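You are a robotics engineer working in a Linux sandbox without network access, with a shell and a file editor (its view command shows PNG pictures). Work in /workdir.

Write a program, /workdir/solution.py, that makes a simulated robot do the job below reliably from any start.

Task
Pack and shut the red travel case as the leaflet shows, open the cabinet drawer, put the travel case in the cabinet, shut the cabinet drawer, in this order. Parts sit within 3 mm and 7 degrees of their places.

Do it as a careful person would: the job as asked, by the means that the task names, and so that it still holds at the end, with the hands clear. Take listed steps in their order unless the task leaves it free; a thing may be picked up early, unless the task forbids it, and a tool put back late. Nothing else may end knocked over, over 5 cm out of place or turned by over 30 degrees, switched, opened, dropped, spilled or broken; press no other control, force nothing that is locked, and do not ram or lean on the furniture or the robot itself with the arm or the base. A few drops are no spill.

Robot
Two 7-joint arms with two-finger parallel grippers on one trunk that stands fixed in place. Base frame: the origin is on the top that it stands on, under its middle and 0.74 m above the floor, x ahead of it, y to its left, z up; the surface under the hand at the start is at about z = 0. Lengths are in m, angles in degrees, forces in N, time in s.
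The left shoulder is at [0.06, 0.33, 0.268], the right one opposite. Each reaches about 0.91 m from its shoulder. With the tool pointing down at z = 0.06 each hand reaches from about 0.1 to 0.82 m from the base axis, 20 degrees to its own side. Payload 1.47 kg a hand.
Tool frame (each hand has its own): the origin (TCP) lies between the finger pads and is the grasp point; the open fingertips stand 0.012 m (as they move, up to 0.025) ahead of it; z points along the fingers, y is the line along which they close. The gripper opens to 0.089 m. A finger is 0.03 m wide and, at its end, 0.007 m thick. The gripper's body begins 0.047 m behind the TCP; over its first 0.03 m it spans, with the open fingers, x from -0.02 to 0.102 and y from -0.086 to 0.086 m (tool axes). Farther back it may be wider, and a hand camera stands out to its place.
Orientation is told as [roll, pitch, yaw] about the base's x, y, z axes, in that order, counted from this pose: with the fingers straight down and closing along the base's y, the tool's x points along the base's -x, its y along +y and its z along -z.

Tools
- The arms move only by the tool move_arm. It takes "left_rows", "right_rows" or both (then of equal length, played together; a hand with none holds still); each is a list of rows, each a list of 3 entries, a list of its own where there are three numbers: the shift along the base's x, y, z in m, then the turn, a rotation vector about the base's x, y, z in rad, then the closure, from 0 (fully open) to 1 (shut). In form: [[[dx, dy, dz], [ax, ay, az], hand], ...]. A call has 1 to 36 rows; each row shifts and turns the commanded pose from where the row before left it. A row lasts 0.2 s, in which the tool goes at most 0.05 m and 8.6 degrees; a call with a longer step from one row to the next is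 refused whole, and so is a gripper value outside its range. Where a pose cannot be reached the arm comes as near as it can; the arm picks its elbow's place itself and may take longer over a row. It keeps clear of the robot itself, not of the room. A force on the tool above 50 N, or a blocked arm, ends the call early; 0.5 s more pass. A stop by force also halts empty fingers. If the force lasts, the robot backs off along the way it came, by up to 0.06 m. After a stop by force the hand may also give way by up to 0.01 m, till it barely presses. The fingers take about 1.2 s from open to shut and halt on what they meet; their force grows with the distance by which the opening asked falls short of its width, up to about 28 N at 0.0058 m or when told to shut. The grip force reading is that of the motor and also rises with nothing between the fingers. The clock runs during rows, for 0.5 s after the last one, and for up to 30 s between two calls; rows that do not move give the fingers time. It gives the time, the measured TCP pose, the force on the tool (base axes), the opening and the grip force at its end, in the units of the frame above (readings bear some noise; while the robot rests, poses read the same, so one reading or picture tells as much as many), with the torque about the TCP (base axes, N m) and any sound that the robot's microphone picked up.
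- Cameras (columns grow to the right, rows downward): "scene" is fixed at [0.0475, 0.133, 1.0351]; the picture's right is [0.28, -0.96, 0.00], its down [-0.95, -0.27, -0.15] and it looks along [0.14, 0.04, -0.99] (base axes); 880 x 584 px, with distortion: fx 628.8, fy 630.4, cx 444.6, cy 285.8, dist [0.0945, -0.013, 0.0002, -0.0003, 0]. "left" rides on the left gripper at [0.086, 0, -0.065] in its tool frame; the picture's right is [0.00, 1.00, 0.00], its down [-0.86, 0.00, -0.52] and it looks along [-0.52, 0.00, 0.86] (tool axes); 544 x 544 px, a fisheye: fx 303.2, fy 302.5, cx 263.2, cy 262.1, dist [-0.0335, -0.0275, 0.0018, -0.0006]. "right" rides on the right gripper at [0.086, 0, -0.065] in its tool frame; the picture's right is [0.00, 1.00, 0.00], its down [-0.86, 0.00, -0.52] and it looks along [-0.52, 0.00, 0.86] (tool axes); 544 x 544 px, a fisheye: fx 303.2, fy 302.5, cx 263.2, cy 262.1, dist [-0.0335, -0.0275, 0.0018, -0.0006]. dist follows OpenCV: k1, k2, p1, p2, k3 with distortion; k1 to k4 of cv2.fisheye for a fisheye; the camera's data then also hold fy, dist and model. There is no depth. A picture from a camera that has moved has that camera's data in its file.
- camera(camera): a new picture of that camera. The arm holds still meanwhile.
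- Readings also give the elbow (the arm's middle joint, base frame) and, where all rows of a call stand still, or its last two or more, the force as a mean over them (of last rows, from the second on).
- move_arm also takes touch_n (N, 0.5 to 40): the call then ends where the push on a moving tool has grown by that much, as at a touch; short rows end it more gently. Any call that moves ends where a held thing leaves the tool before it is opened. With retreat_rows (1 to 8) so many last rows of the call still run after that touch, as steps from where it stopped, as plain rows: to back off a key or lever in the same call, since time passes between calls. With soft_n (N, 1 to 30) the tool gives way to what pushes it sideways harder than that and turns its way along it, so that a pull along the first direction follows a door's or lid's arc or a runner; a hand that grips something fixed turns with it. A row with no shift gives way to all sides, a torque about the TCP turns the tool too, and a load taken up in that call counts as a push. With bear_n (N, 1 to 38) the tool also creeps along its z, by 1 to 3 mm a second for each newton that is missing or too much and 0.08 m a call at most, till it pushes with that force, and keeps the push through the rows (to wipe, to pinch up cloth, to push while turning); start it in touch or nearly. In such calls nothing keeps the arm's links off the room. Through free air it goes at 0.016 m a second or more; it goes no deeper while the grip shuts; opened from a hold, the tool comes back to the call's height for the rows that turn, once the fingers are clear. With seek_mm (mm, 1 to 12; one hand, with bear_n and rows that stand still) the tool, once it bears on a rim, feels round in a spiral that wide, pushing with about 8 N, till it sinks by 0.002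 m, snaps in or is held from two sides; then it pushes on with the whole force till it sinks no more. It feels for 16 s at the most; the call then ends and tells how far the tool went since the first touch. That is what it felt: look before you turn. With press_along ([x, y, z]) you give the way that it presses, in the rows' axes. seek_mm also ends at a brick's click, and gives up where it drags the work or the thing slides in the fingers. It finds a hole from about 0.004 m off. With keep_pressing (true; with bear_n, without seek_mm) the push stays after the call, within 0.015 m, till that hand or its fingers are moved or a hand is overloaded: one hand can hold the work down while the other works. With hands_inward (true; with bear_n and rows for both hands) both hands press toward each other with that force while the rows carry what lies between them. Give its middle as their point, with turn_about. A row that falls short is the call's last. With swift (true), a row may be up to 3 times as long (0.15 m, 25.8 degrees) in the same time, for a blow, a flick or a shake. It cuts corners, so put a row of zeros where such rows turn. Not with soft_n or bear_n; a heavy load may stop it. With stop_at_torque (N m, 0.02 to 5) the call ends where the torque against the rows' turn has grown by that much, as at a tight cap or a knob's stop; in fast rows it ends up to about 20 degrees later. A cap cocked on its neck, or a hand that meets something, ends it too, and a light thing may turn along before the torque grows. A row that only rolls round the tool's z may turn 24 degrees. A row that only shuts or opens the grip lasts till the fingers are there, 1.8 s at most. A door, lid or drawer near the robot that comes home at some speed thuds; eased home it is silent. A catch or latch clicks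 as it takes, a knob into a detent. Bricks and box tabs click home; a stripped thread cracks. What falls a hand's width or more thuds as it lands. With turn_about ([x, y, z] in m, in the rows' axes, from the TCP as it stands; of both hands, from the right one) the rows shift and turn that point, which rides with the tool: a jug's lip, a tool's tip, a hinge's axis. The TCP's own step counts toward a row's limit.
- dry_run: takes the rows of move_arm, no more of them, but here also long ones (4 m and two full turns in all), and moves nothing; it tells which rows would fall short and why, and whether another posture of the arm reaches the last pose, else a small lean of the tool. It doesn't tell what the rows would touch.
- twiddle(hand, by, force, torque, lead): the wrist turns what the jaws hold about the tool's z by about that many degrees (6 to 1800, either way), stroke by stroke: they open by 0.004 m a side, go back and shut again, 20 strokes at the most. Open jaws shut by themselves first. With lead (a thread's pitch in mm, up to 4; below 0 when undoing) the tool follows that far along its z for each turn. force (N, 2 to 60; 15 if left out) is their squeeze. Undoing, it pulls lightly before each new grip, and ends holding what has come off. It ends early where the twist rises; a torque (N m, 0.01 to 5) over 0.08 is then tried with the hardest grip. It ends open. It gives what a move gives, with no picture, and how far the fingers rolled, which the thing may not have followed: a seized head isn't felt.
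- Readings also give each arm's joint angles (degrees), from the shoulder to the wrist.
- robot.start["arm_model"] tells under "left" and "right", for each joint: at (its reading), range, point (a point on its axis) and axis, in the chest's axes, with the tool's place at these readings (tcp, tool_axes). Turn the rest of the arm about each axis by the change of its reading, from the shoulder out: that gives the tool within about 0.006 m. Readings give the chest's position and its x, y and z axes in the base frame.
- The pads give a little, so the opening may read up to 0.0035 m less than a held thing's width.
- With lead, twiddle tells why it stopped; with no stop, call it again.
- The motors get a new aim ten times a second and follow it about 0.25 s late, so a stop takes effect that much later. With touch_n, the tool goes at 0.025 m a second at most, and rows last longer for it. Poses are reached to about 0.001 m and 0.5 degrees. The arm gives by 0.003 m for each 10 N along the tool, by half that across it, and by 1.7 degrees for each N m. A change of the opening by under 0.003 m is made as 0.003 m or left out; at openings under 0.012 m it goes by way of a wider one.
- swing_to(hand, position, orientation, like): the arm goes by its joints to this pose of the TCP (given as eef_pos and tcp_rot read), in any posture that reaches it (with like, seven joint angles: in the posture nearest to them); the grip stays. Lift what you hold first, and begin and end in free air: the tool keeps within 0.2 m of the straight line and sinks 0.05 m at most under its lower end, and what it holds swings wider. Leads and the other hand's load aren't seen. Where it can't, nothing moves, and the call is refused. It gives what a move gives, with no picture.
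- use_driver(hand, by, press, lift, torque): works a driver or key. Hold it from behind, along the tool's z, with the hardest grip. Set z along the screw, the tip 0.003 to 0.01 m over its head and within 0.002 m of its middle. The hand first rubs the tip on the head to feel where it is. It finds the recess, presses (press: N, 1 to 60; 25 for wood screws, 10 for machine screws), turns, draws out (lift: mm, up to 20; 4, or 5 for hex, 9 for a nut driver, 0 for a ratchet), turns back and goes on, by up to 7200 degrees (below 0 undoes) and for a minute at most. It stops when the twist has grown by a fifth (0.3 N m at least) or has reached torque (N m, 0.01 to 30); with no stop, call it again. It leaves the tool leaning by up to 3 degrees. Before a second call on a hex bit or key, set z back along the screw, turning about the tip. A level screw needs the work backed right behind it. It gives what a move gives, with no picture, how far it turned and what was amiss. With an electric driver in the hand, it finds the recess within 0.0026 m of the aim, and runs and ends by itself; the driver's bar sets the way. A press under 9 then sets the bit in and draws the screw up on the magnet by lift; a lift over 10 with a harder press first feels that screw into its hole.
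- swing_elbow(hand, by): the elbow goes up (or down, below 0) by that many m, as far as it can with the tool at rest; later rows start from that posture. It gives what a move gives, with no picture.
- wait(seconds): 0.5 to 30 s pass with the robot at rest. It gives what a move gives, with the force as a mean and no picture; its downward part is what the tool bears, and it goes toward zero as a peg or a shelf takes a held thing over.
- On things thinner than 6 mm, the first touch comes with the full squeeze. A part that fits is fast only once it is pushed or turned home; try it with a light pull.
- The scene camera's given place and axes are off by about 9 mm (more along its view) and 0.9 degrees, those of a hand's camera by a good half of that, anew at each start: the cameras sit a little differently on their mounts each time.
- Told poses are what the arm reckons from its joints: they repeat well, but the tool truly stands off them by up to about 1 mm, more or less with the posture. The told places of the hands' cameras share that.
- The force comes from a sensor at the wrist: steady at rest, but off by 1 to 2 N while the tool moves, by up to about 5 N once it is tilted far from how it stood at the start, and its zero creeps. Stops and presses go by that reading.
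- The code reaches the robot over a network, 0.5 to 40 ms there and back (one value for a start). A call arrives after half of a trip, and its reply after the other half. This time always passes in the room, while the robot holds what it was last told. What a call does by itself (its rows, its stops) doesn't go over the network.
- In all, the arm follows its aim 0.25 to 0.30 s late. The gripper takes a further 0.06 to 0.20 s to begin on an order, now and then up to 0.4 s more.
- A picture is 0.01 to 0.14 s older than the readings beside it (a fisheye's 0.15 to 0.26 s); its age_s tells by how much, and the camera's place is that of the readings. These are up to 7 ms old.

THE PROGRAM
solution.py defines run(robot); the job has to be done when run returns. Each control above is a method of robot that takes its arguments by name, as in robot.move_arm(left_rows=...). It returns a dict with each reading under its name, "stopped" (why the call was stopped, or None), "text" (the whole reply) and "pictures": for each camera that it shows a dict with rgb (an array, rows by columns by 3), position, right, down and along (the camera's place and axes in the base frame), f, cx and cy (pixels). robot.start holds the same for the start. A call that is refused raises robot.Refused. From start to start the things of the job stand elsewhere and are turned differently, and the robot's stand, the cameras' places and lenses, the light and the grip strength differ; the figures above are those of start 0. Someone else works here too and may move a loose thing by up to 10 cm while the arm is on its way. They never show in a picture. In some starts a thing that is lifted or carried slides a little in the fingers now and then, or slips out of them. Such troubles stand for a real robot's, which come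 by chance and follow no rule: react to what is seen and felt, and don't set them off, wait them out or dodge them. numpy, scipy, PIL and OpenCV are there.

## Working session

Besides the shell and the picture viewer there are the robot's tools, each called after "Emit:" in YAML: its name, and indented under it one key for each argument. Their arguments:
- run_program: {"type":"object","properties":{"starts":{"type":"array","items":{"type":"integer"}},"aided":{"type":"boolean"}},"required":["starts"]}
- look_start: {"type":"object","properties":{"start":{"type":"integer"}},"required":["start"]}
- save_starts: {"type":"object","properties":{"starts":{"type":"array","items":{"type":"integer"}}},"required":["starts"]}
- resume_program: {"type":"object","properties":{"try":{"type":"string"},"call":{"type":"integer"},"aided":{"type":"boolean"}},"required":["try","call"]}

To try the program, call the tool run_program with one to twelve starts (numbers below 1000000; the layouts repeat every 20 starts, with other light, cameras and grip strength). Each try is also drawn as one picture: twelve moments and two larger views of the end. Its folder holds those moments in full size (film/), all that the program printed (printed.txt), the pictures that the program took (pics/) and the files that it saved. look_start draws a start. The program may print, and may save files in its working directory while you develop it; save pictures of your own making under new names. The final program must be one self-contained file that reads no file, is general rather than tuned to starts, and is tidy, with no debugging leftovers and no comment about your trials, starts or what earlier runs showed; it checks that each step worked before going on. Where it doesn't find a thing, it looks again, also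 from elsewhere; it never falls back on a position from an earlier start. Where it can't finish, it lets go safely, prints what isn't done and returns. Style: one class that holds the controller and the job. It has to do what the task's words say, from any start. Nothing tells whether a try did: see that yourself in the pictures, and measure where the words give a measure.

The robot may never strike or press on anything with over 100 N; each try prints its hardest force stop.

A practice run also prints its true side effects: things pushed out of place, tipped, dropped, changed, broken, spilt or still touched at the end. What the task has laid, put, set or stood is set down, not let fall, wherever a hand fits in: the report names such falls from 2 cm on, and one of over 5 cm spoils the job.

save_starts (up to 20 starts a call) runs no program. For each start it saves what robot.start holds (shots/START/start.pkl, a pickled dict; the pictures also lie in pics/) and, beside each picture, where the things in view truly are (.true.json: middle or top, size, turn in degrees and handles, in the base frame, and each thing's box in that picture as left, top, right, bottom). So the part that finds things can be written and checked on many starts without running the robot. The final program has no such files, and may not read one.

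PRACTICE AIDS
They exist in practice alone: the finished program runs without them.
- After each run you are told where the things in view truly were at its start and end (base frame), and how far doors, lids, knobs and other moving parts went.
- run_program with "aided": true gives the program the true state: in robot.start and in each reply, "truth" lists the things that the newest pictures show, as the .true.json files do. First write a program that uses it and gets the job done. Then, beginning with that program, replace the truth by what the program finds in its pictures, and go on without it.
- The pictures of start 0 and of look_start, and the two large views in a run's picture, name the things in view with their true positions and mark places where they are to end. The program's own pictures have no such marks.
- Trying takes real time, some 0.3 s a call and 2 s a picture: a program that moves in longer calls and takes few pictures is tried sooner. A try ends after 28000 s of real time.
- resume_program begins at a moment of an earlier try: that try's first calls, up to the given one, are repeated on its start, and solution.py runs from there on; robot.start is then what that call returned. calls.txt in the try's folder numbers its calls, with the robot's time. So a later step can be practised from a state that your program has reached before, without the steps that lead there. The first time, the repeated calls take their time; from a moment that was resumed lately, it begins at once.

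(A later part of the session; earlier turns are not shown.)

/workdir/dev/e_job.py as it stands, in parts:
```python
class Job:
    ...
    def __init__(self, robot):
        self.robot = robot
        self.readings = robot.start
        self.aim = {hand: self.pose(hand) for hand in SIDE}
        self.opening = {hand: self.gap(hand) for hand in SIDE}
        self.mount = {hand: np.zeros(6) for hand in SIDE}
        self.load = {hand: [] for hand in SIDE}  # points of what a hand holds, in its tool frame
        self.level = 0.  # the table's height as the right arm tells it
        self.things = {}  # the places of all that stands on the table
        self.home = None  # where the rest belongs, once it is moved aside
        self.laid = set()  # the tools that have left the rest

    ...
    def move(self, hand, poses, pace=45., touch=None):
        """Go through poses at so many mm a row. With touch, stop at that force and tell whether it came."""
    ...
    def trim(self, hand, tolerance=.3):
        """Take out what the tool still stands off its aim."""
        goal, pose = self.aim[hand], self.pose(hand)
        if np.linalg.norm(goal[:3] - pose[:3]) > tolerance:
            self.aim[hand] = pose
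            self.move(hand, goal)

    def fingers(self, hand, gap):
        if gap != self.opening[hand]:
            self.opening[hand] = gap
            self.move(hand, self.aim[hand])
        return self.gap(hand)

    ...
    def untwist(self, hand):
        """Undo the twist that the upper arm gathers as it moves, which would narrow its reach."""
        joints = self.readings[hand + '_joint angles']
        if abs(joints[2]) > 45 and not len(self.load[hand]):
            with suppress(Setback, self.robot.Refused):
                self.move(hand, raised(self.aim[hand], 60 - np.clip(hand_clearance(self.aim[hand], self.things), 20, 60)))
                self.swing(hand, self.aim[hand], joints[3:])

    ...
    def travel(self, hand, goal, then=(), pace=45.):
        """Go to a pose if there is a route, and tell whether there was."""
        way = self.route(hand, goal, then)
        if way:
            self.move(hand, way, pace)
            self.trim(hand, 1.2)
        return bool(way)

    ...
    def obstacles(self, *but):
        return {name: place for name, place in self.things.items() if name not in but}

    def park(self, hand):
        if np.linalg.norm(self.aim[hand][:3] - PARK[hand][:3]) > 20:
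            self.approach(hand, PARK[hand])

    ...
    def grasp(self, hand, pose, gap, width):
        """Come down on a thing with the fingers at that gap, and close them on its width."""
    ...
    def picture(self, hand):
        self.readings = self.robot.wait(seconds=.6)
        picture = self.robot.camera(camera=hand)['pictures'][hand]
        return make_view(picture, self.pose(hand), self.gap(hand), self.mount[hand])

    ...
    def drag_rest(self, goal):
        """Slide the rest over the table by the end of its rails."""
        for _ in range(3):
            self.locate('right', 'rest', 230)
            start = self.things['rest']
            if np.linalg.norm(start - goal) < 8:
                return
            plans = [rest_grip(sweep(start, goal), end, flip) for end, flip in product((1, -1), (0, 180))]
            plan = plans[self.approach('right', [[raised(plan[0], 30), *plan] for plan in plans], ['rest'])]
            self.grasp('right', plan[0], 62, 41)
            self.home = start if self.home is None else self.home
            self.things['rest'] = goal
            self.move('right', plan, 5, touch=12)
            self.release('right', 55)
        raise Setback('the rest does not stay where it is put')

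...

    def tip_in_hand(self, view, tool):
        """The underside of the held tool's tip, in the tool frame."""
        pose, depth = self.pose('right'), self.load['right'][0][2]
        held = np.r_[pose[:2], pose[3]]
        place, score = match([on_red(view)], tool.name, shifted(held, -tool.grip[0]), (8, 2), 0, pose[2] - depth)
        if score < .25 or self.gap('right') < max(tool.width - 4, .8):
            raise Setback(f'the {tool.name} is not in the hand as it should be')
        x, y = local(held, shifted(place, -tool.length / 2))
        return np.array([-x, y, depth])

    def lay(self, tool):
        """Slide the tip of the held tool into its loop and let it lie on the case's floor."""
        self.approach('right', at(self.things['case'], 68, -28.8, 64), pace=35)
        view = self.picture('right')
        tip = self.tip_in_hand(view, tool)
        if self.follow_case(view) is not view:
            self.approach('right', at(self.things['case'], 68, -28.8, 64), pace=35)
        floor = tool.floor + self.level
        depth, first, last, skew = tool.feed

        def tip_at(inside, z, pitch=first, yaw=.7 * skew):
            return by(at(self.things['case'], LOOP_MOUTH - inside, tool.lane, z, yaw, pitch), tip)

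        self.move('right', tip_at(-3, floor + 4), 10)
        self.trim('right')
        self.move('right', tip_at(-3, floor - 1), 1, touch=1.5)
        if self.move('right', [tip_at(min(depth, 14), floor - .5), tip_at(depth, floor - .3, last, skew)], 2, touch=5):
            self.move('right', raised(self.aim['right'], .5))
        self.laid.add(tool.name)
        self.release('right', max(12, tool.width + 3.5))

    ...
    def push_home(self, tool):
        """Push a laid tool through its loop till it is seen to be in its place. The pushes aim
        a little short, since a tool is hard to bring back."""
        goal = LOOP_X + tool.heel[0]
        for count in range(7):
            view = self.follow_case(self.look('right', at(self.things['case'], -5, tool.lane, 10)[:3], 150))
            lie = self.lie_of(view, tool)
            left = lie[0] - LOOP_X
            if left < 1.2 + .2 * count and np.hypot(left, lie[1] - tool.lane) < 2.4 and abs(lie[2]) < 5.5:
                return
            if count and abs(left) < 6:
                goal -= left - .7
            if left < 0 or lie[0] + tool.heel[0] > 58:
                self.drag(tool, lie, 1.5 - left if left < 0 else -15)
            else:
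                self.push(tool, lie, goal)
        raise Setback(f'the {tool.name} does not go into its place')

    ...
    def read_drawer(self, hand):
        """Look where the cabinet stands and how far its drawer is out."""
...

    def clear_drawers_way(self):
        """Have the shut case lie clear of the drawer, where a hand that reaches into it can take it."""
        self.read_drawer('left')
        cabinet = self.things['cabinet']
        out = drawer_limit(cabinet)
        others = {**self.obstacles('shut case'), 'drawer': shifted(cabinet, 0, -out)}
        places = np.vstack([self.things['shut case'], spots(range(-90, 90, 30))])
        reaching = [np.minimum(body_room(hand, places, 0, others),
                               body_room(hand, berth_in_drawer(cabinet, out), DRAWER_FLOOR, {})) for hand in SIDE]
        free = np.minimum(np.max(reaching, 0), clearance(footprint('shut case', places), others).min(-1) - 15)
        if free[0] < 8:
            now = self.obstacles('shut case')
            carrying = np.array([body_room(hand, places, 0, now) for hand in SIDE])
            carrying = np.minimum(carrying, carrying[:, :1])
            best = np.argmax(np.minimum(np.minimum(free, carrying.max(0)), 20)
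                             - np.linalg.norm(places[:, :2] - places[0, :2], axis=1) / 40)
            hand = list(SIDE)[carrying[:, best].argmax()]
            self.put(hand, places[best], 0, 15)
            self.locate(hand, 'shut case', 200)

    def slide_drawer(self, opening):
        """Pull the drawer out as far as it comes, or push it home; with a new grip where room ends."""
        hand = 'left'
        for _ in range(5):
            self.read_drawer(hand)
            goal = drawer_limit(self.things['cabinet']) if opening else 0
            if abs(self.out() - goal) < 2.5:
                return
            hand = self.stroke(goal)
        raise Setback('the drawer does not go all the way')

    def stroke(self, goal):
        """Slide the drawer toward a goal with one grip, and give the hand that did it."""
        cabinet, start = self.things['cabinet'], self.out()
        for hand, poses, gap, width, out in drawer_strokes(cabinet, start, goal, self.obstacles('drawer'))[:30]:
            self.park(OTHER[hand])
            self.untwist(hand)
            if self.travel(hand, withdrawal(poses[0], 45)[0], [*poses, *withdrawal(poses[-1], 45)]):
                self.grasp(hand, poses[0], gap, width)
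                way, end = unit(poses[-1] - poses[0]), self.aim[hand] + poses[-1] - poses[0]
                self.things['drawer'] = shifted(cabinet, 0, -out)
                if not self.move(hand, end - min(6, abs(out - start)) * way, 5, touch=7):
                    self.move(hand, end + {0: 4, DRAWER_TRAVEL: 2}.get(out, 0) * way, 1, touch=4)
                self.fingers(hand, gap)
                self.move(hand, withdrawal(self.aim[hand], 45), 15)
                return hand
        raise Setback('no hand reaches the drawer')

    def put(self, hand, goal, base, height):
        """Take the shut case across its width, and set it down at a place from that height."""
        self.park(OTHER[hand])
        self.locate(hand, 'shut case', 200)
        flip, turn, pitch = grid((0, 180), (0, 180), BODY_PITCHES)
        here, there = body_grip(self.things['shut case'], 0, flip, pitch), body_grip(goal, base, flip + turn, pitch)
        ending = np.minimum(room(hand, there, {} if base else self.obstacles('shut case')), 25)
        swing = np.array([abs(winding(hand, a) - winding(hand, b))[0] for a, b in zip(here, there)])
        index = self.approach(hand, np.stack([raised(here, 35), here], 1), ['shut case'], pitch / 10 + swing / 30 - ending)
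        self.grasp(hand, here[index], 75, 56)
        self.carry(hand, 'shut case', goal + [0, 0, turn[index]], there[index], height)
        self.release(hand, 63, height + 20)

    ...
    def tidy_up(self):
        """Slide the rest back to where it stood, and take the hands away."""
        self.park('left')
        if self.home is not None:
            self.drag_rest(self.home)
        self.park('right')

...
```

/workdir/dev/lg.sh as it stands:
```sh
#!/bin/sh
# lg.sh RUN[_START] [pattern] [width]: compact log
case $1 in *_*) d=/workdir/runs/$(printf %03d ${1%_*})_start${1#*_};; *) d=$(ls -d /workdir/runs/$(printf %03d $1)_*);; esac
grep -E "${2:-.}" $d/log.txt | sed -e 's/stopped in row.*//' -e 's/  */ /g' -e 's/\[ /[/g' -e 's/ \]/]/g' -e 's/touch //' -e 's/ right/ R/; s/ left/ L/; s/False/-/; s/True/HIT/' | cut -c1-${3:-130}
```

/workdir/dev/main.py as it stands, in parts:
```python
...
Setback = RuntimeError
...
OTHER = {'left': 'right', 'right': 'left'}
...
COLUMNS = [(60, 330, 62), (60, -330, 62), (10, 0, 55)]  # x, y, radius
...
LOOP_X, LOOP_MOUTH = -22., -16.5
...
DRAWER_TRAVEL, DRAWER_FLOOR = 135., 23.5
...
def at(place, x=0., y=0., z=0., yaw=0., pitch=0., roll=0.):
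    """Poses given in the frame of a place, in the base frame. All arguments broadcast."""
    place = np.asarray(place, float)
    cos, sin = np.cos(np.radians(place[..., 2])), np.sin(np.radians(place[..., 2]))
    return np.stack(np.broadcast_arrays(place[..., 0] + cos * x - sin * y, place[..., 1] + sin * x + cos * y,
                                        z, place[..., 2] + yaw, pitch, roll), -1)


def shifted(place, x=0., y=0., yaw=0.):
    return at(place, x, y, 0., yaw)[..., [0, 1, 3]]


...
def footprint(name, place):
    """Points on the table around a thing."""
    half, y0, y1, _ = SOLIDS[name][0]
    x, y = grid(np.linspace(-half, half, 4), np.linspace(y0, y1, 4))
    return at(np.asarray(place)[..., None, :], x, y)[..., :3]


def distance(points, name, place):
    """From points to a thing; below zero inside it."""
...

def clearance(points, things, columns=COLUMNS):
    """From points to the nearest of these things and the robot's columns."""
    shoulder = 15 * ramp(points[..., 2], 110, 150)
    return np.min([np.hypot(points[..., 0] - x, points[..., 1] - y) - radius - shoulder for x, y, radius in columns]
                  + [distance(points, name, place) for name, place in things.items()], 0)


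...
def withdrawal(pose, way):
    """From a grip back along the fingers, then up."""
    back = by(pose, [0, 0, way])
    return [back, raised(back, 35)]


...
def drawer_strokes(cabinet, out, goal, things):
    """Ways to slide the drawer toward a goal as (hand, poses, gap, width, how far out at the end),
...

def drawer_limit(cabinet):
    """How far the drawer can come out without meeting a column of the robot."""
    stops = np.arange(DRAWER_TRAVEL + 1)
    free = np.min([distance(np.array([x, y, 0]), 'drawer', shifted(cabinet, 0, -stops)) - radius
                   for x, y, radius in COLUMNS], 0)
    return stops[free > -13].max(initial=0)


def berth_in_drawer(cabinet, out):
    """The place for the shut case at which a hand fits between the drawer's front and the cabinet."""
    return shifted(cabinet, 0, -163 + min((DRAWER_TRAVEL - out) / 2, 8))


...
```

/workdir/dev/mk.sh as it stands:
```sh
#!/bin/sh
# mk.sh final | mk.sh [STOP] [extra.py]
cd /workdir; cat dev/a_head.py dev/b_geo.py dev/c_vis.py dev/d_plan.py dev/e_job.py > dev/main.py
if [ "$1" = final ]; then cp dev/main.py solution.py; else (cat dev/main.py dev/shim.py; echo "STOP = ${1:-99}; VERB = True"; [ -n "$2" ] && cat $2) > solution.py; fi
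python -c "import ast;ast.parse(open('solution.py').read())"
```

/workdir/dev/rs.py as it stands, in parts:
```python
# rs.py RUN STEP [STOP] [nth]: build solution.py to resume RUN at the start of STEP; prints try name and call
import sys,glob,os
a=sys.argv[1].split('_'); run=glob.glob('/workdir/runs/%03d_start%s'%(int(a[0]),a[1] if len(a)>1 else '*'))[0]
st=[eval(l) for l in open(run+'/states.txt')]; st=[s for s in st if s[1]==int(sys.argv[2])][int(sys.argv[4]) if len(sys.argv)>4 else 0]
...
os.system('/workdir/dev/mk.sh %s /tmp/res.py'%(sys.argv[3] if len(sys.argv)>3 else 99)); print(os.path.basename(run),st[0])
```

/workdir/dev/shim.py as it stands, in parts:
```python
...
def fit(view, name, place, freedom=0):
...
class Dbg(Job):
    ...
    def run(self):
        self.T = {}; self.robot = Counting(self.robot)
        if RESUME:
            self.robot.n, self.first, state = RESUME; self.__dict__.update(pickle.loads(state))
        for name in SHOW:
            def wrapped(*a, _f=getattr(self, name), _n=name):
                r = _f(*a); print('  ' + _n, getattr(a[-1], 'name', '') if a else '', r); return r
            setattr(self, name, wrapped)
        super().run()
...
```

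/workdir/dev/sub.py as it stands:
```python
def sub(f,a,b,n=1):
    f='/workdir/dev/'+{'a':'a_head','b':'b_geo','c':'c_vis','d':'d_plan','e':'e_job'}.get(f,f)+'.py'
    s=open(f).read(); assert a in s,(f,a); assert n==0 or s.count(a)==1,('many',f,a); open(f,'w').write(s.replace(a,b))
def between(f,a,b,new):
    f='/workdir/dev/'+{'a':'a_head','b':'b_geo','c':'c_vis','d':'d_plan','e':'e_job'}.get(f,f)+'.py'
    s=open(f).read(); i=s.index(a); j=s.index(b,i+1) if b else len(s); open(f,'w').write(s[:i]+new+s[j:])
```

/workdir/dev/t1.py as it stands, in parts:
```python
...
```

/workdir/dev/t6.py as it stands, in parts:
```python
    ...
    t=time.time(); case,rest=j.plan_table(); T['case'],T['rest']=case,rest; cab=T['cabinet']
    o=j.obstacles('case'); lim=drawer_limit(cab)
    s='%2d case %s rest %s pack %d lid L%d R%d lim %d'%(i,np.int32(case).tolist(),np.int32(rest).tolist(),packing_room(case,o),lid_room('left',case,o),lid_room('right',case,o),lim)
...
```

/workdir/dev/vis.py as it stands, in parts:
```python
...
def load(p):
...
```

```bash
cd /workdir && sed -n 36,56p runs/047_start9/log.txt | sed -e 's/  */ /g' | cut -c1-190; echo; sed -n 246,268p runs/041_start4/log.txt | sed -e 's/  */ /g' | cut -c1-190; echo; for r in 041_start1 041_start2 041_start3 041_start4 041_start5 041_start6 047_start7 047_start8 047_start9 047_start10 047_start11 047_start12; do echo "== $r"; grep -E "tip_in_hand" runs/$r/log.txt | sed -e 's/  */ /g; s/tip_in_hand//' | tr '\n' ';'; echo; done; sed -n 455,463p runs/047_start12/calls.txt | cut -c1-300
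```

```text
 match rest [ 145.9 -190. -90. ] d [-3. -0. -1.] 0.67
 plan_table (array([ 330., -140., -110.]), array([205.9, -30. , -50. ]))
 pic 11 right [ 372.5 -205.7 81.7 -37.8 18.4 -0.1] j [ 82 -5 -68 145 12 48 -136] t=71
 match case [ 324. -167.5 -264.6] d [ 0. -0. 0.] 1.01
 fit case (array([ 324. , -167.6, -264.6]), 128)
 swing right [ 78 -11 -65 145 5 51 -130] [ 14 -5 0 144 17 52 -140] 
 touch right False [ 323.2 -163. 33.8 -84.8 0.1 -0.4] off [-0.3 -0.3 -0.2] F [0.1 0.7 0.3] gap 25.9 
 closed right [ 324. -162.2 34.2 -84.7 0.1 -0.4] gap 6.7 grip 27.9 F [0.2 0.4 1.5]
make room to work: the right arm stopped: stopped in row 31 (right hand): the held thing left the tool; the commanded pose is now the measured one
 touch right True [ 347.5 -206.5 37.8 70. 0. -0.3] off [-0.5 -0.6 10.8] F [-0.4 0.5 1.1] gap 0.0 stopped in row 6 (right hand): the force on the tool changed
== 2 make room to work call 61 t=94 real 76
 swing right [-24 -26 50 157 29 44 111] [ 1 -19 23 158 11 39 124] 
 MOVED caset [-23 -26 0] 162
 pic 12 right [ 145.4 -128.4 151.4 89.8 17.9 0. ] j [ 26 -42 43 156 19 74 140] t=100
 match rest [ 144.9 -190. -90. ] d [-0. -1. 0.] 0.67
 plan_table (array([ 330., -140., -110.]), array([204.9, -30. , -50. ]))
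 pic 13 right [ 145.4 -128.3 151.4 89.8 17.9 0. ] j [ 26 -42 43 156 19 74 140] t=106
 match rest [ 144.9 -190. -90. ] d [0. 0. 0.] 0.67
 touch right False [ 247.9 -189.6 31.8 0.1 0.1 -0.1] off [-0. 0.4 -0.2] F [-0.1 0.6 0.5] gap 62.4 
 closed right [ 248.1 -189.6 32.2 0.1 0.1 0. ] gap 40.0 grip 26.7 F [-0.1 0.2 0.8]
 touch right False [284.7 36.2 32. 39.7 0.2 0. ] off [ 0.8 -0. 0. ] F [-0.2 -0.3 0.6] gap 40.0 

== 8 pack the fingernail clipper call 355 t=532 real 277
 pic 37 right [ 212.4 -101.9 90.2 -110.5 0. -0.1] j [ 73 -26 -20 166 -13 39 -3] t=541
 match fingernail clipper [ 221.4 -72.2 -110.5] d [-0.8 -2. 0. ] 0.76
 touch right False [ 211. -99. 47.5 -110.5 0. -0.1] off [-0.6 -0.6 0.4] F [0. 0.1 0.3] gap 24.1 
 touch right True [ 211.3 -99. 43.5 -110.6 0. -0.1] off [-0.3 -0.6 5.4] F [-0.4 -0.3 0.9] gap 24.1 stopped in row 7 (right hand): the force on the tool changed
 touch right False [ 210.5 -100.3 45.6 -110.5 0. -0.1] off [-0.4 -0. -0.6] F [ 0. -0.1 0.3] gap 24.1 
 closed right [ 210.5 -100.3 45.5 -110.5 0. -0.1] gap 9.9 grip 27.9 F [-0.1 -0.1 0.4]
pack the fingernail clipper: the right arm stopped: stopped in row 4 (right hand): the held thing left the tool; the commanded pose is now the measured one
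 touch right True [ 211. -100.2 48.1 -110.6 0. -0.1] off [-0.3 0.5 21.1] F [-0.7 -0.8 1.3] gap 0.0 stopped in row 7 (right hand): the force on the tool changed
== 8 pack the fingernail clipper call 371 t=555 real 287
 MOVED clipf [ 0 -1 0] 7
 pic 38 right [ 212.6 -102.2 90.4 -110.5 -0.1 -0.1] j [ 72 -26 -18 166 -12 39 -4] t=559
 match fingernail clipper [ 221.5 -73.1 -103.5] d [ 0. -1.6 7. ] 0.74
 touch right False [ 215.2 -100.7 47.1 -103.5 -0.2 0.3] off [ 0.2 -0.4 -0. ] F [-0.2 -0.3 0.1] gap 24.1 
 touch right True [ 215.2 -100.5 43.3 -103.5 -0.1 0.2] off [ 0.2 -0.2 5.2] F [-0.2 -0.3 0.7] gap 24.1 stopped in row 7 (right hand): the force on the tool changed
 touch right False [ 214.1 -102. 45.8 -103.5 0.3 0. ] off [-0.4 0.2 -0.2] F [-0.1 -0.1 0.1] gap 24.1 
 closed right [ 214.1 -102.1 45.7 -103.5 0.3 0. ] gap 9.9 grip 28.1 F [ 0. -0.3 0.1]
 MOVED clipf [ 24 119 19] 17
 pic 39 right [246.6 15.6 64. -86.7 0.3 -0.3] j [ 81 3 -20 144 2 32 -33] t=570
 match fingernail clipper [245.2 46. -86.7] d [-0.4 0.4 0. ] 0.67
 tip_in_hand fingernail clipper [56.4 0.4 27.5]
 match case [271.5 84.8 -86.7] d [0. 0. 0.] 0.75
 fit case (array([271.5, 84.3, -86.9]), 116)

== 041_start1
  cuticle pusher [68.4 -0.8 24.7];  ear pick [72.1 -0.4 23.3];  nail file [76.2 -0.8 24.7];  fingernail clipper [54. -0.4 27.6];  toenail clipper [63.2 -0.8 28.1];  tweezers [58.6 -0.8 24.9];
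== 041_start2
  cuticle pusher [71.2 1.6 25. ];  ear pick [76.1 1.6 22.9];  nail file [79.8 1.6 24.2];  fingernail clipper [56.4 1.6 27.5];  toenail clipper [65.6 1.2 27.4];  tweezers [61.8 1.6 24.9];
== 041_start3
  cuticle pusher [70.4 -0.8 25.1];  ear pick [75.3 -0.8 22.9];  nail file [78.2 -0.8 24.6];  fingernail clipper [57.6 -0.8 27.9];  toenail clipper [64.4 -0.4 27.4];  tweezers [61.4 -0.4 24.9];
== 041_start4
  cuticle pusher [70.8 -0. 24.7];  ear pick [74.9 0.4 24.5];  nail file [79.4 0.4 24.9];  fingernail clipper [56.4 0.4 27.5];  toenail clipper [65.2 0.8 27.5];
== 041_start5
  cuticle pusher [70. -1.2 24.9];  ear pick [74.9 -0.8 24.8];
== 041_start6
  cuticle pusher [71.6 1.6 24.7];  ear pick [76.1 2. 23.9];  nail file [80.2 1.6 24. ];  fingernail clipper [58. 1.6 27.7];  toenail clipper [66.8 1.2 27.5];  tweezers [62.2 1.2 24.9];
== 047_start7
  cuticle pusher [69.6 -0.8 24.6];  ear pick [73.7 -0.8 22.9];  nail file [79. -1.6 24.2];  fingernail clipper [56.8 -0.8 27.4];  toenail clipper [64.4 -1.2 27.4];  tweezers [60.6 -0.8 24.9];
== 047_start8
  cuticle pusher [70.4 0.4 24.7];  ear pick [76.1 0.4 23.8];  nail file [80.2 0.4 23.5];  fingernail clipper [56.8 -0. 27.6];  toenail clipper [65.2 0. 27.4];  tweezers [61.4 0.4 24.7];
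== 047_start9
  cuticle pusher [70. -1.2 25. ];  ear pick [74.5 -1.2 24.9];  nail file [79.8 -0.8 24.3];  fingernail clipper [57.6 -1.6 27.3];  toenail clipper [64.8 -1.2 27.4];  tweezers [60.2 -1.2 25.1];
== 047_start10
  cuticle pusher [70.8 -1.2 24.8];  ear pick [75.7 -1.2 22.8];  nail file [79.4 -1.6 24.2];  fingernail clipper [56.8 -0.8 28.3];  toenail clipper [66. -0.8 27.8];  tweezers [62.2 -1.2 24.6];
== 047_start11
  cuticle pusher [72.4 1.6 25.3];  ear pick [76.5 1.6 23.1];  nail file [80.6 2. 23.7];  fingernail clipper [58. 1.6 27.5];  toenail clipper [66.8 2. 27.4];  tweezers [63. 2. 25.1];
== 047_start12
  cuticle pusher [70. -0.8 25. ];  ear pick [74.9 -1.6 23.7];  nail file [77.8 -1.6 24.9];  fingernail clipper [56. -1.2 27.6];  toenail clipper [64.8 -0.8 27.3];
455 662.6 s move_arm
456 663.7 s move_arm
457 665.0 s move_arm
458 665.2 s dry_run
459 667.1 s move_arm
460 669.8 s move_arm
461 671.2 s move_arm
462 673.1 s move_arm
463 673.2 s dry_run
```

```bash
cd /workdir && dev/lg.sh 47_10 '^==|^[a-z]|lie_of|drag|MOVED' 150
```

```text
== 0 find the things call 0 t=0 real 0
== 1 calibrate the R hand's camera call 8 t=13 real 10
== 2 make room to work call 41 t=58 real 46
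 MOVED caset [-251 33 0] -116
== 3 feel the height of the case call 65 t=95 real 73
== 4 calibrate the L hand's camera call 72 t=106 real 79
 MOVED caset [-3 -1 0] 2
== 5 pack the cuticle pusher call 115 t=163 real 112
 MOVED pushk [-200 91 21] -12
 MOVED pushk [78 11 -32] -6
 lie_of cuticle pusher [10. 41.5 -6.]
 MOVED pushk [13 25 0] 5
 lie_of cuticle pusher [-17.6 46.1 -1.5]
 MOVED pushk [2 9 0] 1
 lie_of cuticle pusher [-26.8 45.3 -1.5]
 drag None
 MOVED pushk [-2 -7 0] -1
 lie_of cuticle pusher [-20.4 44.5 -2.]
== 6 pack the ear pick call 210 t=321 real 200
 MOVED pickb [-290 108 23] -11
 MOVED pickb [63 12 -34] -1
 lie_of ear pick [2.4 27.2 0.]
 MOVED caset [0 -4 0] 0; pushk [0 -3 0] 1; pickb [9 23 0] 2
 lie_of ear pick [-24. 28.4 0.5]
== 7 pack the nail file call 263 t=404 real 243
 MOVED filep [-226 99 22] -10
 MOVED filep [50 11 -33] 4
 lie_of nail file [8.8 16. 5.]
 MOVED caset [0 -3 0] -1; pushk [0 -4 0] -1; pickb [0 -4 0] -1; filep [6 29 0] -5
 lie_of nail file [-24.4 13.1 1.]
 drag None
 MOVED filep [-3 -6 0] -1
 lie_of nail file [-17.6 11.5 0.]
 MOVED filep [2 5 0] 1
 lie_of nail file [-23.2 11.5 0.5]
== 8 pack the fingernail clipper call 366 t=568 real 329
 MOVED clipf [-165 83 18] -12
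 MOVED clipf [26 28 -31] 0
 lie_of fingernail clipper [6. -12.7 0.]
 MOVED clipf [9 25 0] 0
 lie_of fingernail clipper [-20.4 -12.3 0.]
 lie_of fingernail clipper [-21.6 -12.3 0.]
== 9 pack the toenail clipper call 444 t=691 real 395
 MOVED clipt [-259 97 18] -12
 MOVED clipt [-7 26 -31] 0
 lie_of toenail clipper [11.6 -44.1 1.]
 MOVED clipt [8 32 0] 0
 lie_of toenail clipper [-20.8 -45.7 1.]
== 10 pack the tweezers call 495 t=776 real 443
 MOVED twees [-326 90 20] -12
 MOVED twees [12 35 -33] 0
 lie_of tweezers [13.6 -28. 0.]
 MOVED twees [3 10 0] -1
 lie_of tweezers [2.8 -28.4 0.]
 MOVED twees [7 24 -1] 0
 lie_of tweezers [-22. -28.8 0.]
== 11 shut the case call 570 t=895 real 509
 MOVED caset [31 -34 0] 122; pushk [-84 33 0] 123; pickb [-67 9 0] 123; filep [-47 -11 0] 122; clipf [-16 -40 0] 123; twees [4 -61 0] 123; clipt [27 -
 MOVED caset [-2 3 0] 1; pushk [21 -83 9] 4; pickb [12 -53 9] 0; filep [3 -21 9] 0; clipf [-3 2 0] 1; clipt [-3 3 0] 1
== 12 clear the drawer's way call 634 t=994 real 576
== 13 open the drawer call 643 t=1015 real 587
 MOVED drawc [-121 0 0] 0
 MOVED drawc [-9 0 0] 0
 MOVED drawc [-5 0 0] 0
== 14 put the case in the drawer call 698 t=1116 real 636
 MOVED caset [44 320 23] 74; pushk [75 320 23] 73; pickb [66 303 23] 73; filep [54 287 23] 74; clipf [52 289 23] 73; twees [65 305 23] 73; clipt [75 3
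== 15 shut the drawer call 727 t=1172 real 667
 MOVED caset [68 0 0] 0; pushk [69 0 0] 0; pickb [69 0 0] 0; filep [68 0 0] 0; clipf [69 0 0] 0; twees [68 0 0] 0; clipt [69 0 0] 0; drawc [69 -1 0] 0
 MOVED caset [67 0 0] 0; pushk [66 0 0] 0; pickb [66 0 0] 0; filep [67 0 0] 0; clipf [66 0 0] 0; twees [67 0 0] 0; clipt [66 0 0] 0; drawc [66 0 0] 0
== 16 tidy up call 779 t=1261 real 715
```

```bash
cd /workdir && python dev/sh.py 47_12 13 47 48 S=1.3 raw=1
```

```text
(no output)
```

View /workdir/v/a.png

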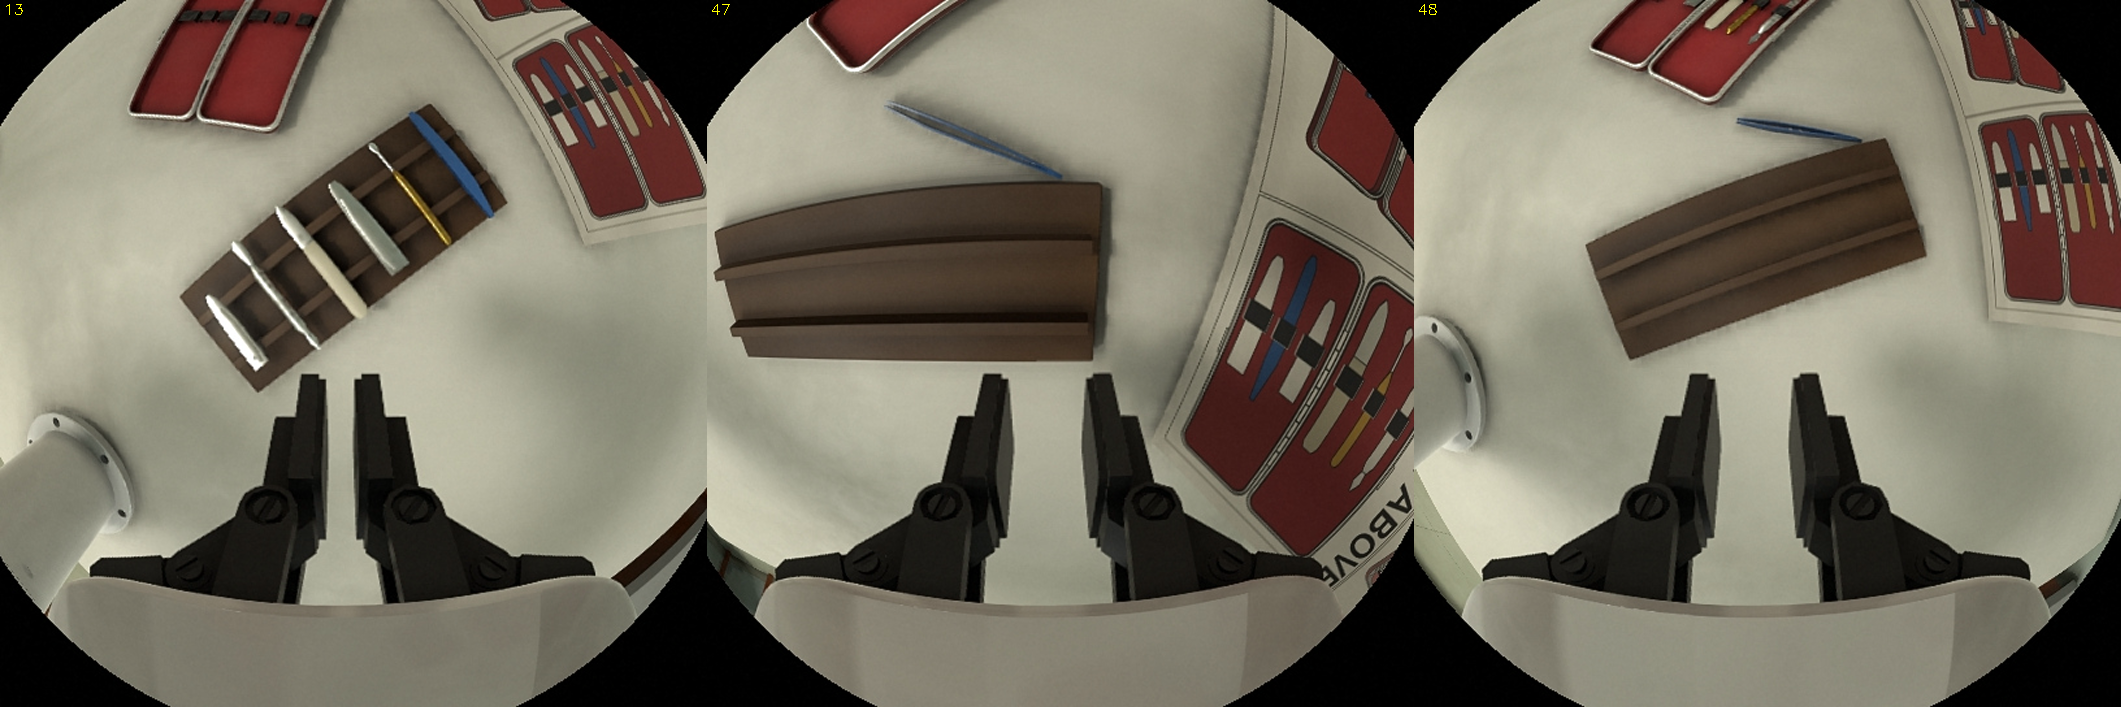

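```bash
cd /workdir && dev/lg.sh 47_10 '' 140 | awk '/== 5 /{p=1} /== 7 /{p=0} p' | grep -vE 'match|DRY|dry run|swing' | head -70; python - <<'E'
import pickle
T=pickle.load(open('/workdir/runs/047_start12/v048.pkl','rb'))[-1]
for k,v in T.items():
    if 'tweez' in k or 'toenail' in k: print(v)
E
```

```text
== 5 pack the cuticle pusher call 115 t=163 real 112
 pic 20 R [346.2 -212.2 89.7 -95. -0.1 -0.1] j [67 -23 -48 158 -27 41 -42] t=180
 R - [346.8 -207.5 47.3 -95. -0.1 -0.1] off [1.2 0.6 0.1] F [0.1 0.1 0.2] gap 20.0 
 R HIT [346.5 -208.1 43.7 -95. -0.1 -0.1] off [0.9 0. 5.5] F [-0.1 0.4 0.7] gap 20.0 
 R - [345.8 -210.2 43.7 -95. 0. 0.] off [0.4 -0.1 0.8] F [-0.4 0.1 2.6] gap 20.0 
 closed R [346.1 -210.1 43.3 -95. 0.1 0.] gap 6.1 grip 26.6 F [0.8 0.3 2.4]
 MOVED pushk [-200 91 21] -12
 pic 21 R [139. -117.6 63.8 -107.7 0.2 0.1] j [81 -33 -16 176 -15 36 7] t=192
 tip_in_hand cuticle pusher [70.8 -1.2 24.8]
 fit case (array([186.4, -60.9, -108.1]), 102)
 R HIT [209.8 -124.9 40.7 -111.3 -7.2 -0.4] off [-0.6 0.4 1.2] F [-0.1 0.3 0.1] gap 6.1 
 R - [215.4 -105.9 34.3 -112.8 -1.9 0.] off [0.7 0.3 0.1] F [-0.1 0.3 0.] gap 6.1 
 MOVED pushk [78 11 -32] -6
 pic 22 R [249.5 -129. 72.1 -72.6 18. 0.2] j [78 -34 -55 172 -22 27 -59] t=208
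 fit case (array([188.5, -58.3, -106.8]), 126)
 true lie [9.7 41.6 -6.]
 lie_of cuticle pusher [10. 41.5 -6.]
 closed R [201.4 -110.2 47.9 -16.8 -0.1 -0.2] gap 0.0 grip 22.6 F [0. 0.2 0.]
 L HIT [212.6 18.7 31.7 -106.8 -25. 0.] off [0.7 -0.4 4.6] F [0.9 0.8 1.] gap 58.0 
 R HIT [201.2 -109.8 33.1 -16.8 -0.1 -0.2] off [0.1 0.2 0.2] F [0. 0. 0.5] gap 0.0 
 R - [220.8 -77.8 35.7 -16.9 0.1 0.4] off [0.4 -0.5 2.2] F [-0.9 -2.7 6.2] gap 0.0 
 MOVED pushk [13 25 0] 5
 pic 23 R [282.7 -103. 71.5 -36.9 18. -0.2] j [74 -9 -38 154 17 39 -121] t=249
 fit case (array([189.2, -58.5, -106.2]), 128)
 true lie [-17.4 45.8 -2.]
 lie_of cuticle pusher [-17.6 46.1 -1.5]
 L HIT [212.2 18.6 32.1 -106.1 -24.9 0.2] off [0.4 -0.6 5.] F [0.8 0.9 0.7] gap 58.0 
 R - [218.9 -86.2 33.1 -16.1 0.1 0.] off [0.2 0. 0.2] F [-0.1 0. 0.9] gap 0.0 
 R - [221.8 -73.5 33.3 -16.1 0. -0.1] off [-0.3 0.1 0.4] F [0. -1.8 3.6] gap 0.0 
 MOVED pushk [2 9 0] 1
 pic 24 R [283.5 -102. 71.7 -36.2 18. -0.2] j [72 -8 -36 154 18 39 -122] t=280
 fit case (array([189.2, -58.9, -106.1]), 128)
 true lie [-26.6 45.3 -1.]
 lie_of cuticle pusher [-26.8 45.3 -1.5]
 L HIT [205.6 -2.5 35.3 -106.2 -24.9 0.1] off [0.3 0.2 8.2] F [0.7 0.9 0.8] gap 33.9 
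 R - [233.7 -61.8 42.5 109. -25.1 0.] off [0.1 -0.3 -0.7] F [0.1 0.3 -0.1] gap 0.0 
 R HIT [233.7 -62. 40.1 109. -25.1 0.] off [0.1 -0.5 5.9] F [0.3 0.2 0.3] gap 0.0 
 drag None
 MOVED pushk [-2 -7 0] -1
 pic 25 R [235.2 -4.2 71.9 89. 18.2 0.] j [34 9 31 133 -14 56 167] t=321
 fit case (array([190. , -59.4, -106.5]), 102)
 true lie [-21.3 43.7 -1.]
 lie_of cuticle pusher [-20.4 44.5 -2.]
== 6 pack the ear pick call 210 t=321 real 200
 pic 26 R [440.3 -227.4 89.6 -95.1 0. -0.1] j [31 0 -16 143 0 37 -69] t=332
 R - [441.1 -216.9 47.4 -95.1 0. -0.1] off [0.3 0.4 0.2] F [0.1 0.2 -0.1] gap 18.8 
 R HIT [440.9 -217. 43.8 -95.1 0. -0.1] off [0.1 0.3 5.6] F [-0.2 0.1 0.3] gap 18.8 
 R - [439.6 -226.8 41.5 -95.1 0. -0.1] off [-0.3 -0.1 -0.5] F [-0.1 0.3 -0.2] gap 18.8 
 closed R [439.6 -226.8 41.4 -95.1 0. -0.1] gap 5.2 grip 27.1 F [0. 0.3 -0.1]
 MOVED pickb [-290 108 23] -11
 pic 27 R [142.2 -116.8 63.9 -106.5 0.2 -0.1] j [58 -32 14 176 13 35 -13] t=347
 tip_in_hand ear pick [75.7 -1.2 22.8]
 fit case (array([189.2, -59.8, -106.6]), 102)
 R - [200.5 -124.4 39.2 -106.5 -7.1 0.] off [-0.6 0.4 1.1] F [-0.2 0.1 0.1] gap 4.9 
 R - [206. -103.8 34.3 -106.5 -2.3 0.1] off [-1.3 0.2 1.3] F [0.2 0.2 -0.3] gap 4.9 
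 MOVED pickb [63 12 -34] -1
 pic 28 R [242.2 -119.8 71.4 -66.7 17.9 0.1] j [62 -24 -25 171 15 27 -87] t=363
 fit case (array([190. , -58.6, -106.4]), 120)
 true lie [3.7 26.9 -1.]
 lie_of ear pick [2.4 27.2 0.]
 closed R [197.8 -115.3 47.1 -16.6 -0.2 0.] gap 0.0 grip 22.8 F [0.1 0.3 -0.1]
 L HIT [212.8 19. 31.4 -106.4 -25. 0.] off [-0.1 -0.1 4.3] F [0.8 1.2 1.4] gap 58.0 
 R - [198.3 -114.7 32.5 -16.6 -0.2 0.] off [0.2 -0.2 0.4] F [-0.1 0.2 -0.3] gap 0.0 
 R - [209.4 -87. 31.9 -16.6 -0.2 0.] off [0.7 0. -0.2] F [-0.3 -0.2 -0.1] gap 0.0 
 MOVED caset [0 -4 0] 0; pushk [0 -3 0] 1; pickb [9 23 0] 2
 pic 29 R [268.4 -98.4 72.1 -36.4 17.9 -0.1] j [69 -10 -31 156 18 38 -120] t=404
 fit case (array([190.2, -62.3, -105.8]), 128)
 true lie [-24.8 28.1 1.]
 lie_of ear pick [-24. 28.4 0.5]
{'name': 'slant tweezers', 'centre': [0.396, -0.227, 0.004], 'size': [0.078, 0.008, 0.005], 'yaw': 159.0, 'tilt': 90, 'foot_top_z': [0.0, 0.008]}
{'name': 'toenail clipper', 'centre': [0.344, -0.064, 0.009], 'size': [0.062, 0.012, 0.007], 'yaw': -136.0, 'tilt': 0, 'foot_top_z': [0.005, 0.012]}
{'name': 'toenail clipper elastic', 'centre': [0.345, -0.065, 0.008], 'moves': 'slides', 'axis': [0.0, 0.0, 1.0], 'now': 0.0004, 'shut_open': [0.0, 0.004]}
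{'name': 'slant tweezers elastic', 'centre': [0.357, -0.077, 0.007], 'moves': 'slides', 'axis': [0.0, 0.0, 1.0], 'now': -0.0, 'shut_open': [0.0, 0.004]}
```

```bash
cd /workdir && cat > /tmp/ed.py <<'E'
exec(open('dev/sub.py').read())
sub('e',"""        goal = LOOP_X + tool.heel[0]
        for count in range(7):""","""        goal, before = LOOP_X + tool.heel[0], np.inf
        for count in range(8):""")
sub('e',"""            if count and abs(left) < 6:
                goal -= left - .7
""","""            if abs(left) < 6 and (count and left < 0 or abs(before - left) < 2):
                goal -= left - .7
            before = left
""")
sub('e',"""            self.trim('right')
            for _ in range(4):
                if not self.move('right', plan[1], 2, touch=2):""","""            case, _ = fit(self.picture('right'), 'case', self.things['case']) or (self.things['case'], None)
            plan[:, :2] += (shifted(case, heel_x, y) - shifted(self.things['case'], heel_x, y))[:2]
            self.things['case'] = case
            self.move('right', plan[0], 5)
            self.trim('right')
            for _ in range(4):
                if not self.move('right', plan[1], 2, touch=2):""")
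# drawer
between('d','def drawer_limit','def berth_in_drawer','''def drawer_limit(cabinet):
    """How far the drawer could come out before it meets the foot of a column of the robot."""
    stops = np.arange(2 * DRAWER_TRAVEL)
    free = np.min([distance(np.array([x, y, 0]), 'drawer', shifted(cabinet, 0, -stops)) - radius
                   for x, y, radius in COLUMNS], 0)
    return np.cumprod(free > 7).sum()


''')
sub('e',"""        self.home = None  # where the rest belongs, once it is moved aside
""","""        self.homes = {}  # where things stood that had to be moved aside
""")
sub('e',"self.home = start if self.home is None else self.home","self.homes.setdefault('rest', start)")
sub('e',"""        if self.home is not None:
            self.drag_rest(self.home)""","""        if 'rest' in self.homes:
            self.drag_rest(self.homes['rest'])""")
sub('e',"""        self.read_drawer('left')
        cabinet = self.things['cabinet']
        out = drawer_limit(cabinet)
""","""        self.read_drawer('left')
        self.nudge_cabinet()
        cabinet = self.things['cabinet']
        out = min(drawer_limit(cabinet), DRAWER_TRAVEL)
""")
sub('e',"""    def clear_drawers_way(self):""",'''    def nudge_cabinet(self):
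        """If the robot is in the drawer's way, slide the cabinet back a little by the shut drawer's knob."""
        for _ in range(2):
            cabinet = self.things['cabinet']
            moved = np.linalg.norm((cabinet - self.homes.setdefault('cabinet', cabinet))[:2])
            behind = clearance(footprint('cabinet', cabinet), self.obstacles('cabinet', 'drawer'), ()).min()
            way = min(DRAWER_TRAVEL + 2 - drawer_limit(cabinet), 41 - moved, behind - 5)
            if way > 3:
                self.read_drawer(self.stroke(0, way))

    def clear_drawers_way(self):''')
between('e','    def slide_drawer','    def put(','''    def slide_drawer(self, opening):
        """Pull the drawer out as far as it comes, or push it home; with a new grip where room ends."""
        hand, before = 'left', -np.inf
        for _ in range(5):
            self.read_drawer(hand)
            goal = min(drawer_limit(self.things['cabinet']), DRAWER_TRAVEL) if opening else 0
            blocked = opening and 100 < self.out() < before + 2
            if abs(self.out() - goal) < 2.5 or blocked:
                return
            before, hand = self.out(), self.stroke(goal)
        raise Setback('the drawer does not go all the way')

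    def stroke(self, goal, beyond=0.):
        """Slide the drawer toward a goal with one grip, and the cabinet so far beyond. Gives the hand."""
        cabinet, start = self.things['cabinet'], self.out()
        inward = at(cabinet, 0, 1) - at(cabinet)
        for hand, poses, gap, width, out in drawer_strokes(cabinet, start, goal, self.obstacles('drawer'))[:30]:
            self.park(OTHER[hand])
            self.untwist(hand)
            if self.travel(hand, withdrawal(poses[0], 45)[0], [*poses, *withdrawal(poses[-1] + beyond * inward, 45)]):
                self.grasp(hand, poses[0], gap, width)
                end = self.aim[hand] + (start - out) * inward
                self.things.update(cabinet=shifted(cabinet, 0, beyond), drawer=shifted(cabinet, 0, beyond - out))
                if beyond:
                    self.move(hand, end + beyond * inward, 2, touch=15)
                elif not self.move(hand, end - np.clip(start - out, -6, 6) * inward, 5, touch=7):
                    self.move(hand, end + {0: 4, DRAWER_TRAVEL: -2}.get(out, 0) * inward, 1, touch=4)
                self.fingers(hand, gap)
                self.move(hand, withdrawal(self.aim[hand], 45), 15)
                return hand
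        raise Setback('no hand reaches the drawer')

''')
sub('shim',"self.__dict__.update(pickle.loads(state))","self.__dict__.update(pickle.loads(state))\n            if getattr(self, 'home', None) is not None: self.homes['rest'] = self.home")
sub('b',"def clearance(points, things, columns=COLUMNS):","def clearance(points, things, columns=COLUMNS):")
E
python /tmp/ed.py; sed -i 's/lim=drawer_limit(cab)/lim=min(135,drawer_limit(cab))/' dev/t6.py; python dev/rs.py 47_7 12
```

```text
047_start7 636
```

Emit:
resume_program:
  try: "047_start7"
  call: 636
  aided: true

```text
start 7: the program ran to its end; ended at 1286 s after 216 calls; force stops 0; side effects: mc drawer is still touched; picture: runs/049_start7/film.png
truly, at the start (base frame, m): travel case middle [0.251, -0.046, 0.007], turned 84.0 degrees; knurled cuticle pusher middle [0.113, -0.184, 0.02], turned -89.0 degrees; brass ear pick middle [0.209, -0.183, 0.02], turned -89.0 degrees; pocket nail file middle [0.145, -0.184, 0.02], turned -89.0 degrees; fingernail clipper middle [0.081, -0.185, 0.021], turned -89.0 degrees; slant tweezers middle [0.241, -0.182, 0.021], turned -89.0 degrees; toenail clipper middle [0.177, -0.183, 0.022], turned -89.0 degrees; cabinet drawer middle [0.331, 0.279, 0.034], slid to 0.0 (shut 0.0, open 0.135); manicure leaflet middle [0.542, -0.181, 0.133], turned -81.0 degrees; one drawer cabinet middle [0.358, 0.287, 0.046], turned -72.0 degrees; toenail clipper elastic middle [0.264, -0.069, 0.008], slid to -0.0 (shut 0.0, open 0.004); slant tweezers elastic middle [0.248, -0.068, 0.007], slid to -0.0 (shut 0.0, open 0.004); fingernail clipper elastic middle [0.232, -0.066, 0.007], slid to -0.0 (shut 0.0, open 0.004); pocket nail file elastic middle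 [0.207, -0.064, 0.009], slid to -0.0 (shut 0.0, open 0.004); brass ear pick elastic middle [0.191, -0.062, 0.009], slid to -0.0 (shut 0.0, open 0.004); tool rest middle [0.161, -0.183, 0.009], turned -89.0 degrees
truly, at the end (base frame, m): travel case middle [0.219, 0.242, 0.051], turned -73.0 degrees; cabinet drawer middle [0.235, 0.248, 0.034], slid to 0.1012 (shut 0.0, open 0.135); cabinet top [0.242, 0.25, 0.023], turned -73.0 degrees; travel case lid middle [0.235, 0.247, 0.051], turned to 0.0 degrees (shut 0.0, open 180.0); one drawer cabinet middle [0.359, 0.287, 0.046], turned -73.0 degrees; tool rest middle [0.218, -0.043, 0.009], turned -69.0 degrees
truly, parts that move: cabinet drawer slides from 0 (shut) to 135 (open) mm: 0 at the start, 0 to 111 on the way, 101.2 at the end; toenail clipper elastic slides from 0 (shut) to 4 (open) mm: -0 at the start, -0 to 0.4 on the way, 0.1 at the end; slant tweezers elastic slides from 0 (shut) to 4 (open) mm: -0 at the start, -0 to 0.5 on the way, 0.3 at the end; fingernail clipper elastic slides from 0 (shut) to 4 (open) mm: -0 at the start, -0 to 0.3 on the way, 0.1 at the end; pocket nail file elastic slides from 0 (shut) to 4 (open) mm: -0 at the start, -0 to 0.3 on the way, 0.2 at the end; brass ear pick elastic slides from 0 (shut) to 4 (open) mm: -0 at the start, -0 to 0.3 on the way, 0.3 at the end; knurled cuticle pusher elastic slides from 0 (shut) to 4 (open) mm: -0 at the start, -0 to 0.3 on the way, 0.3 at the end; travel case lid turns from 0 (shut) to 180 (open) degrees: 180 at the start, -0 to 181 on the way, 0 at the end
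put the case in the drawer: the shut case is not to be seen
put the case in the drawer: the shut case is not to be seen
put the case in the drawer: the shut case is not to be seen
put the case in the drawer: the shut case is not to be seen
Not done: put the case in the drawer, shut the drawer, tidy up
```

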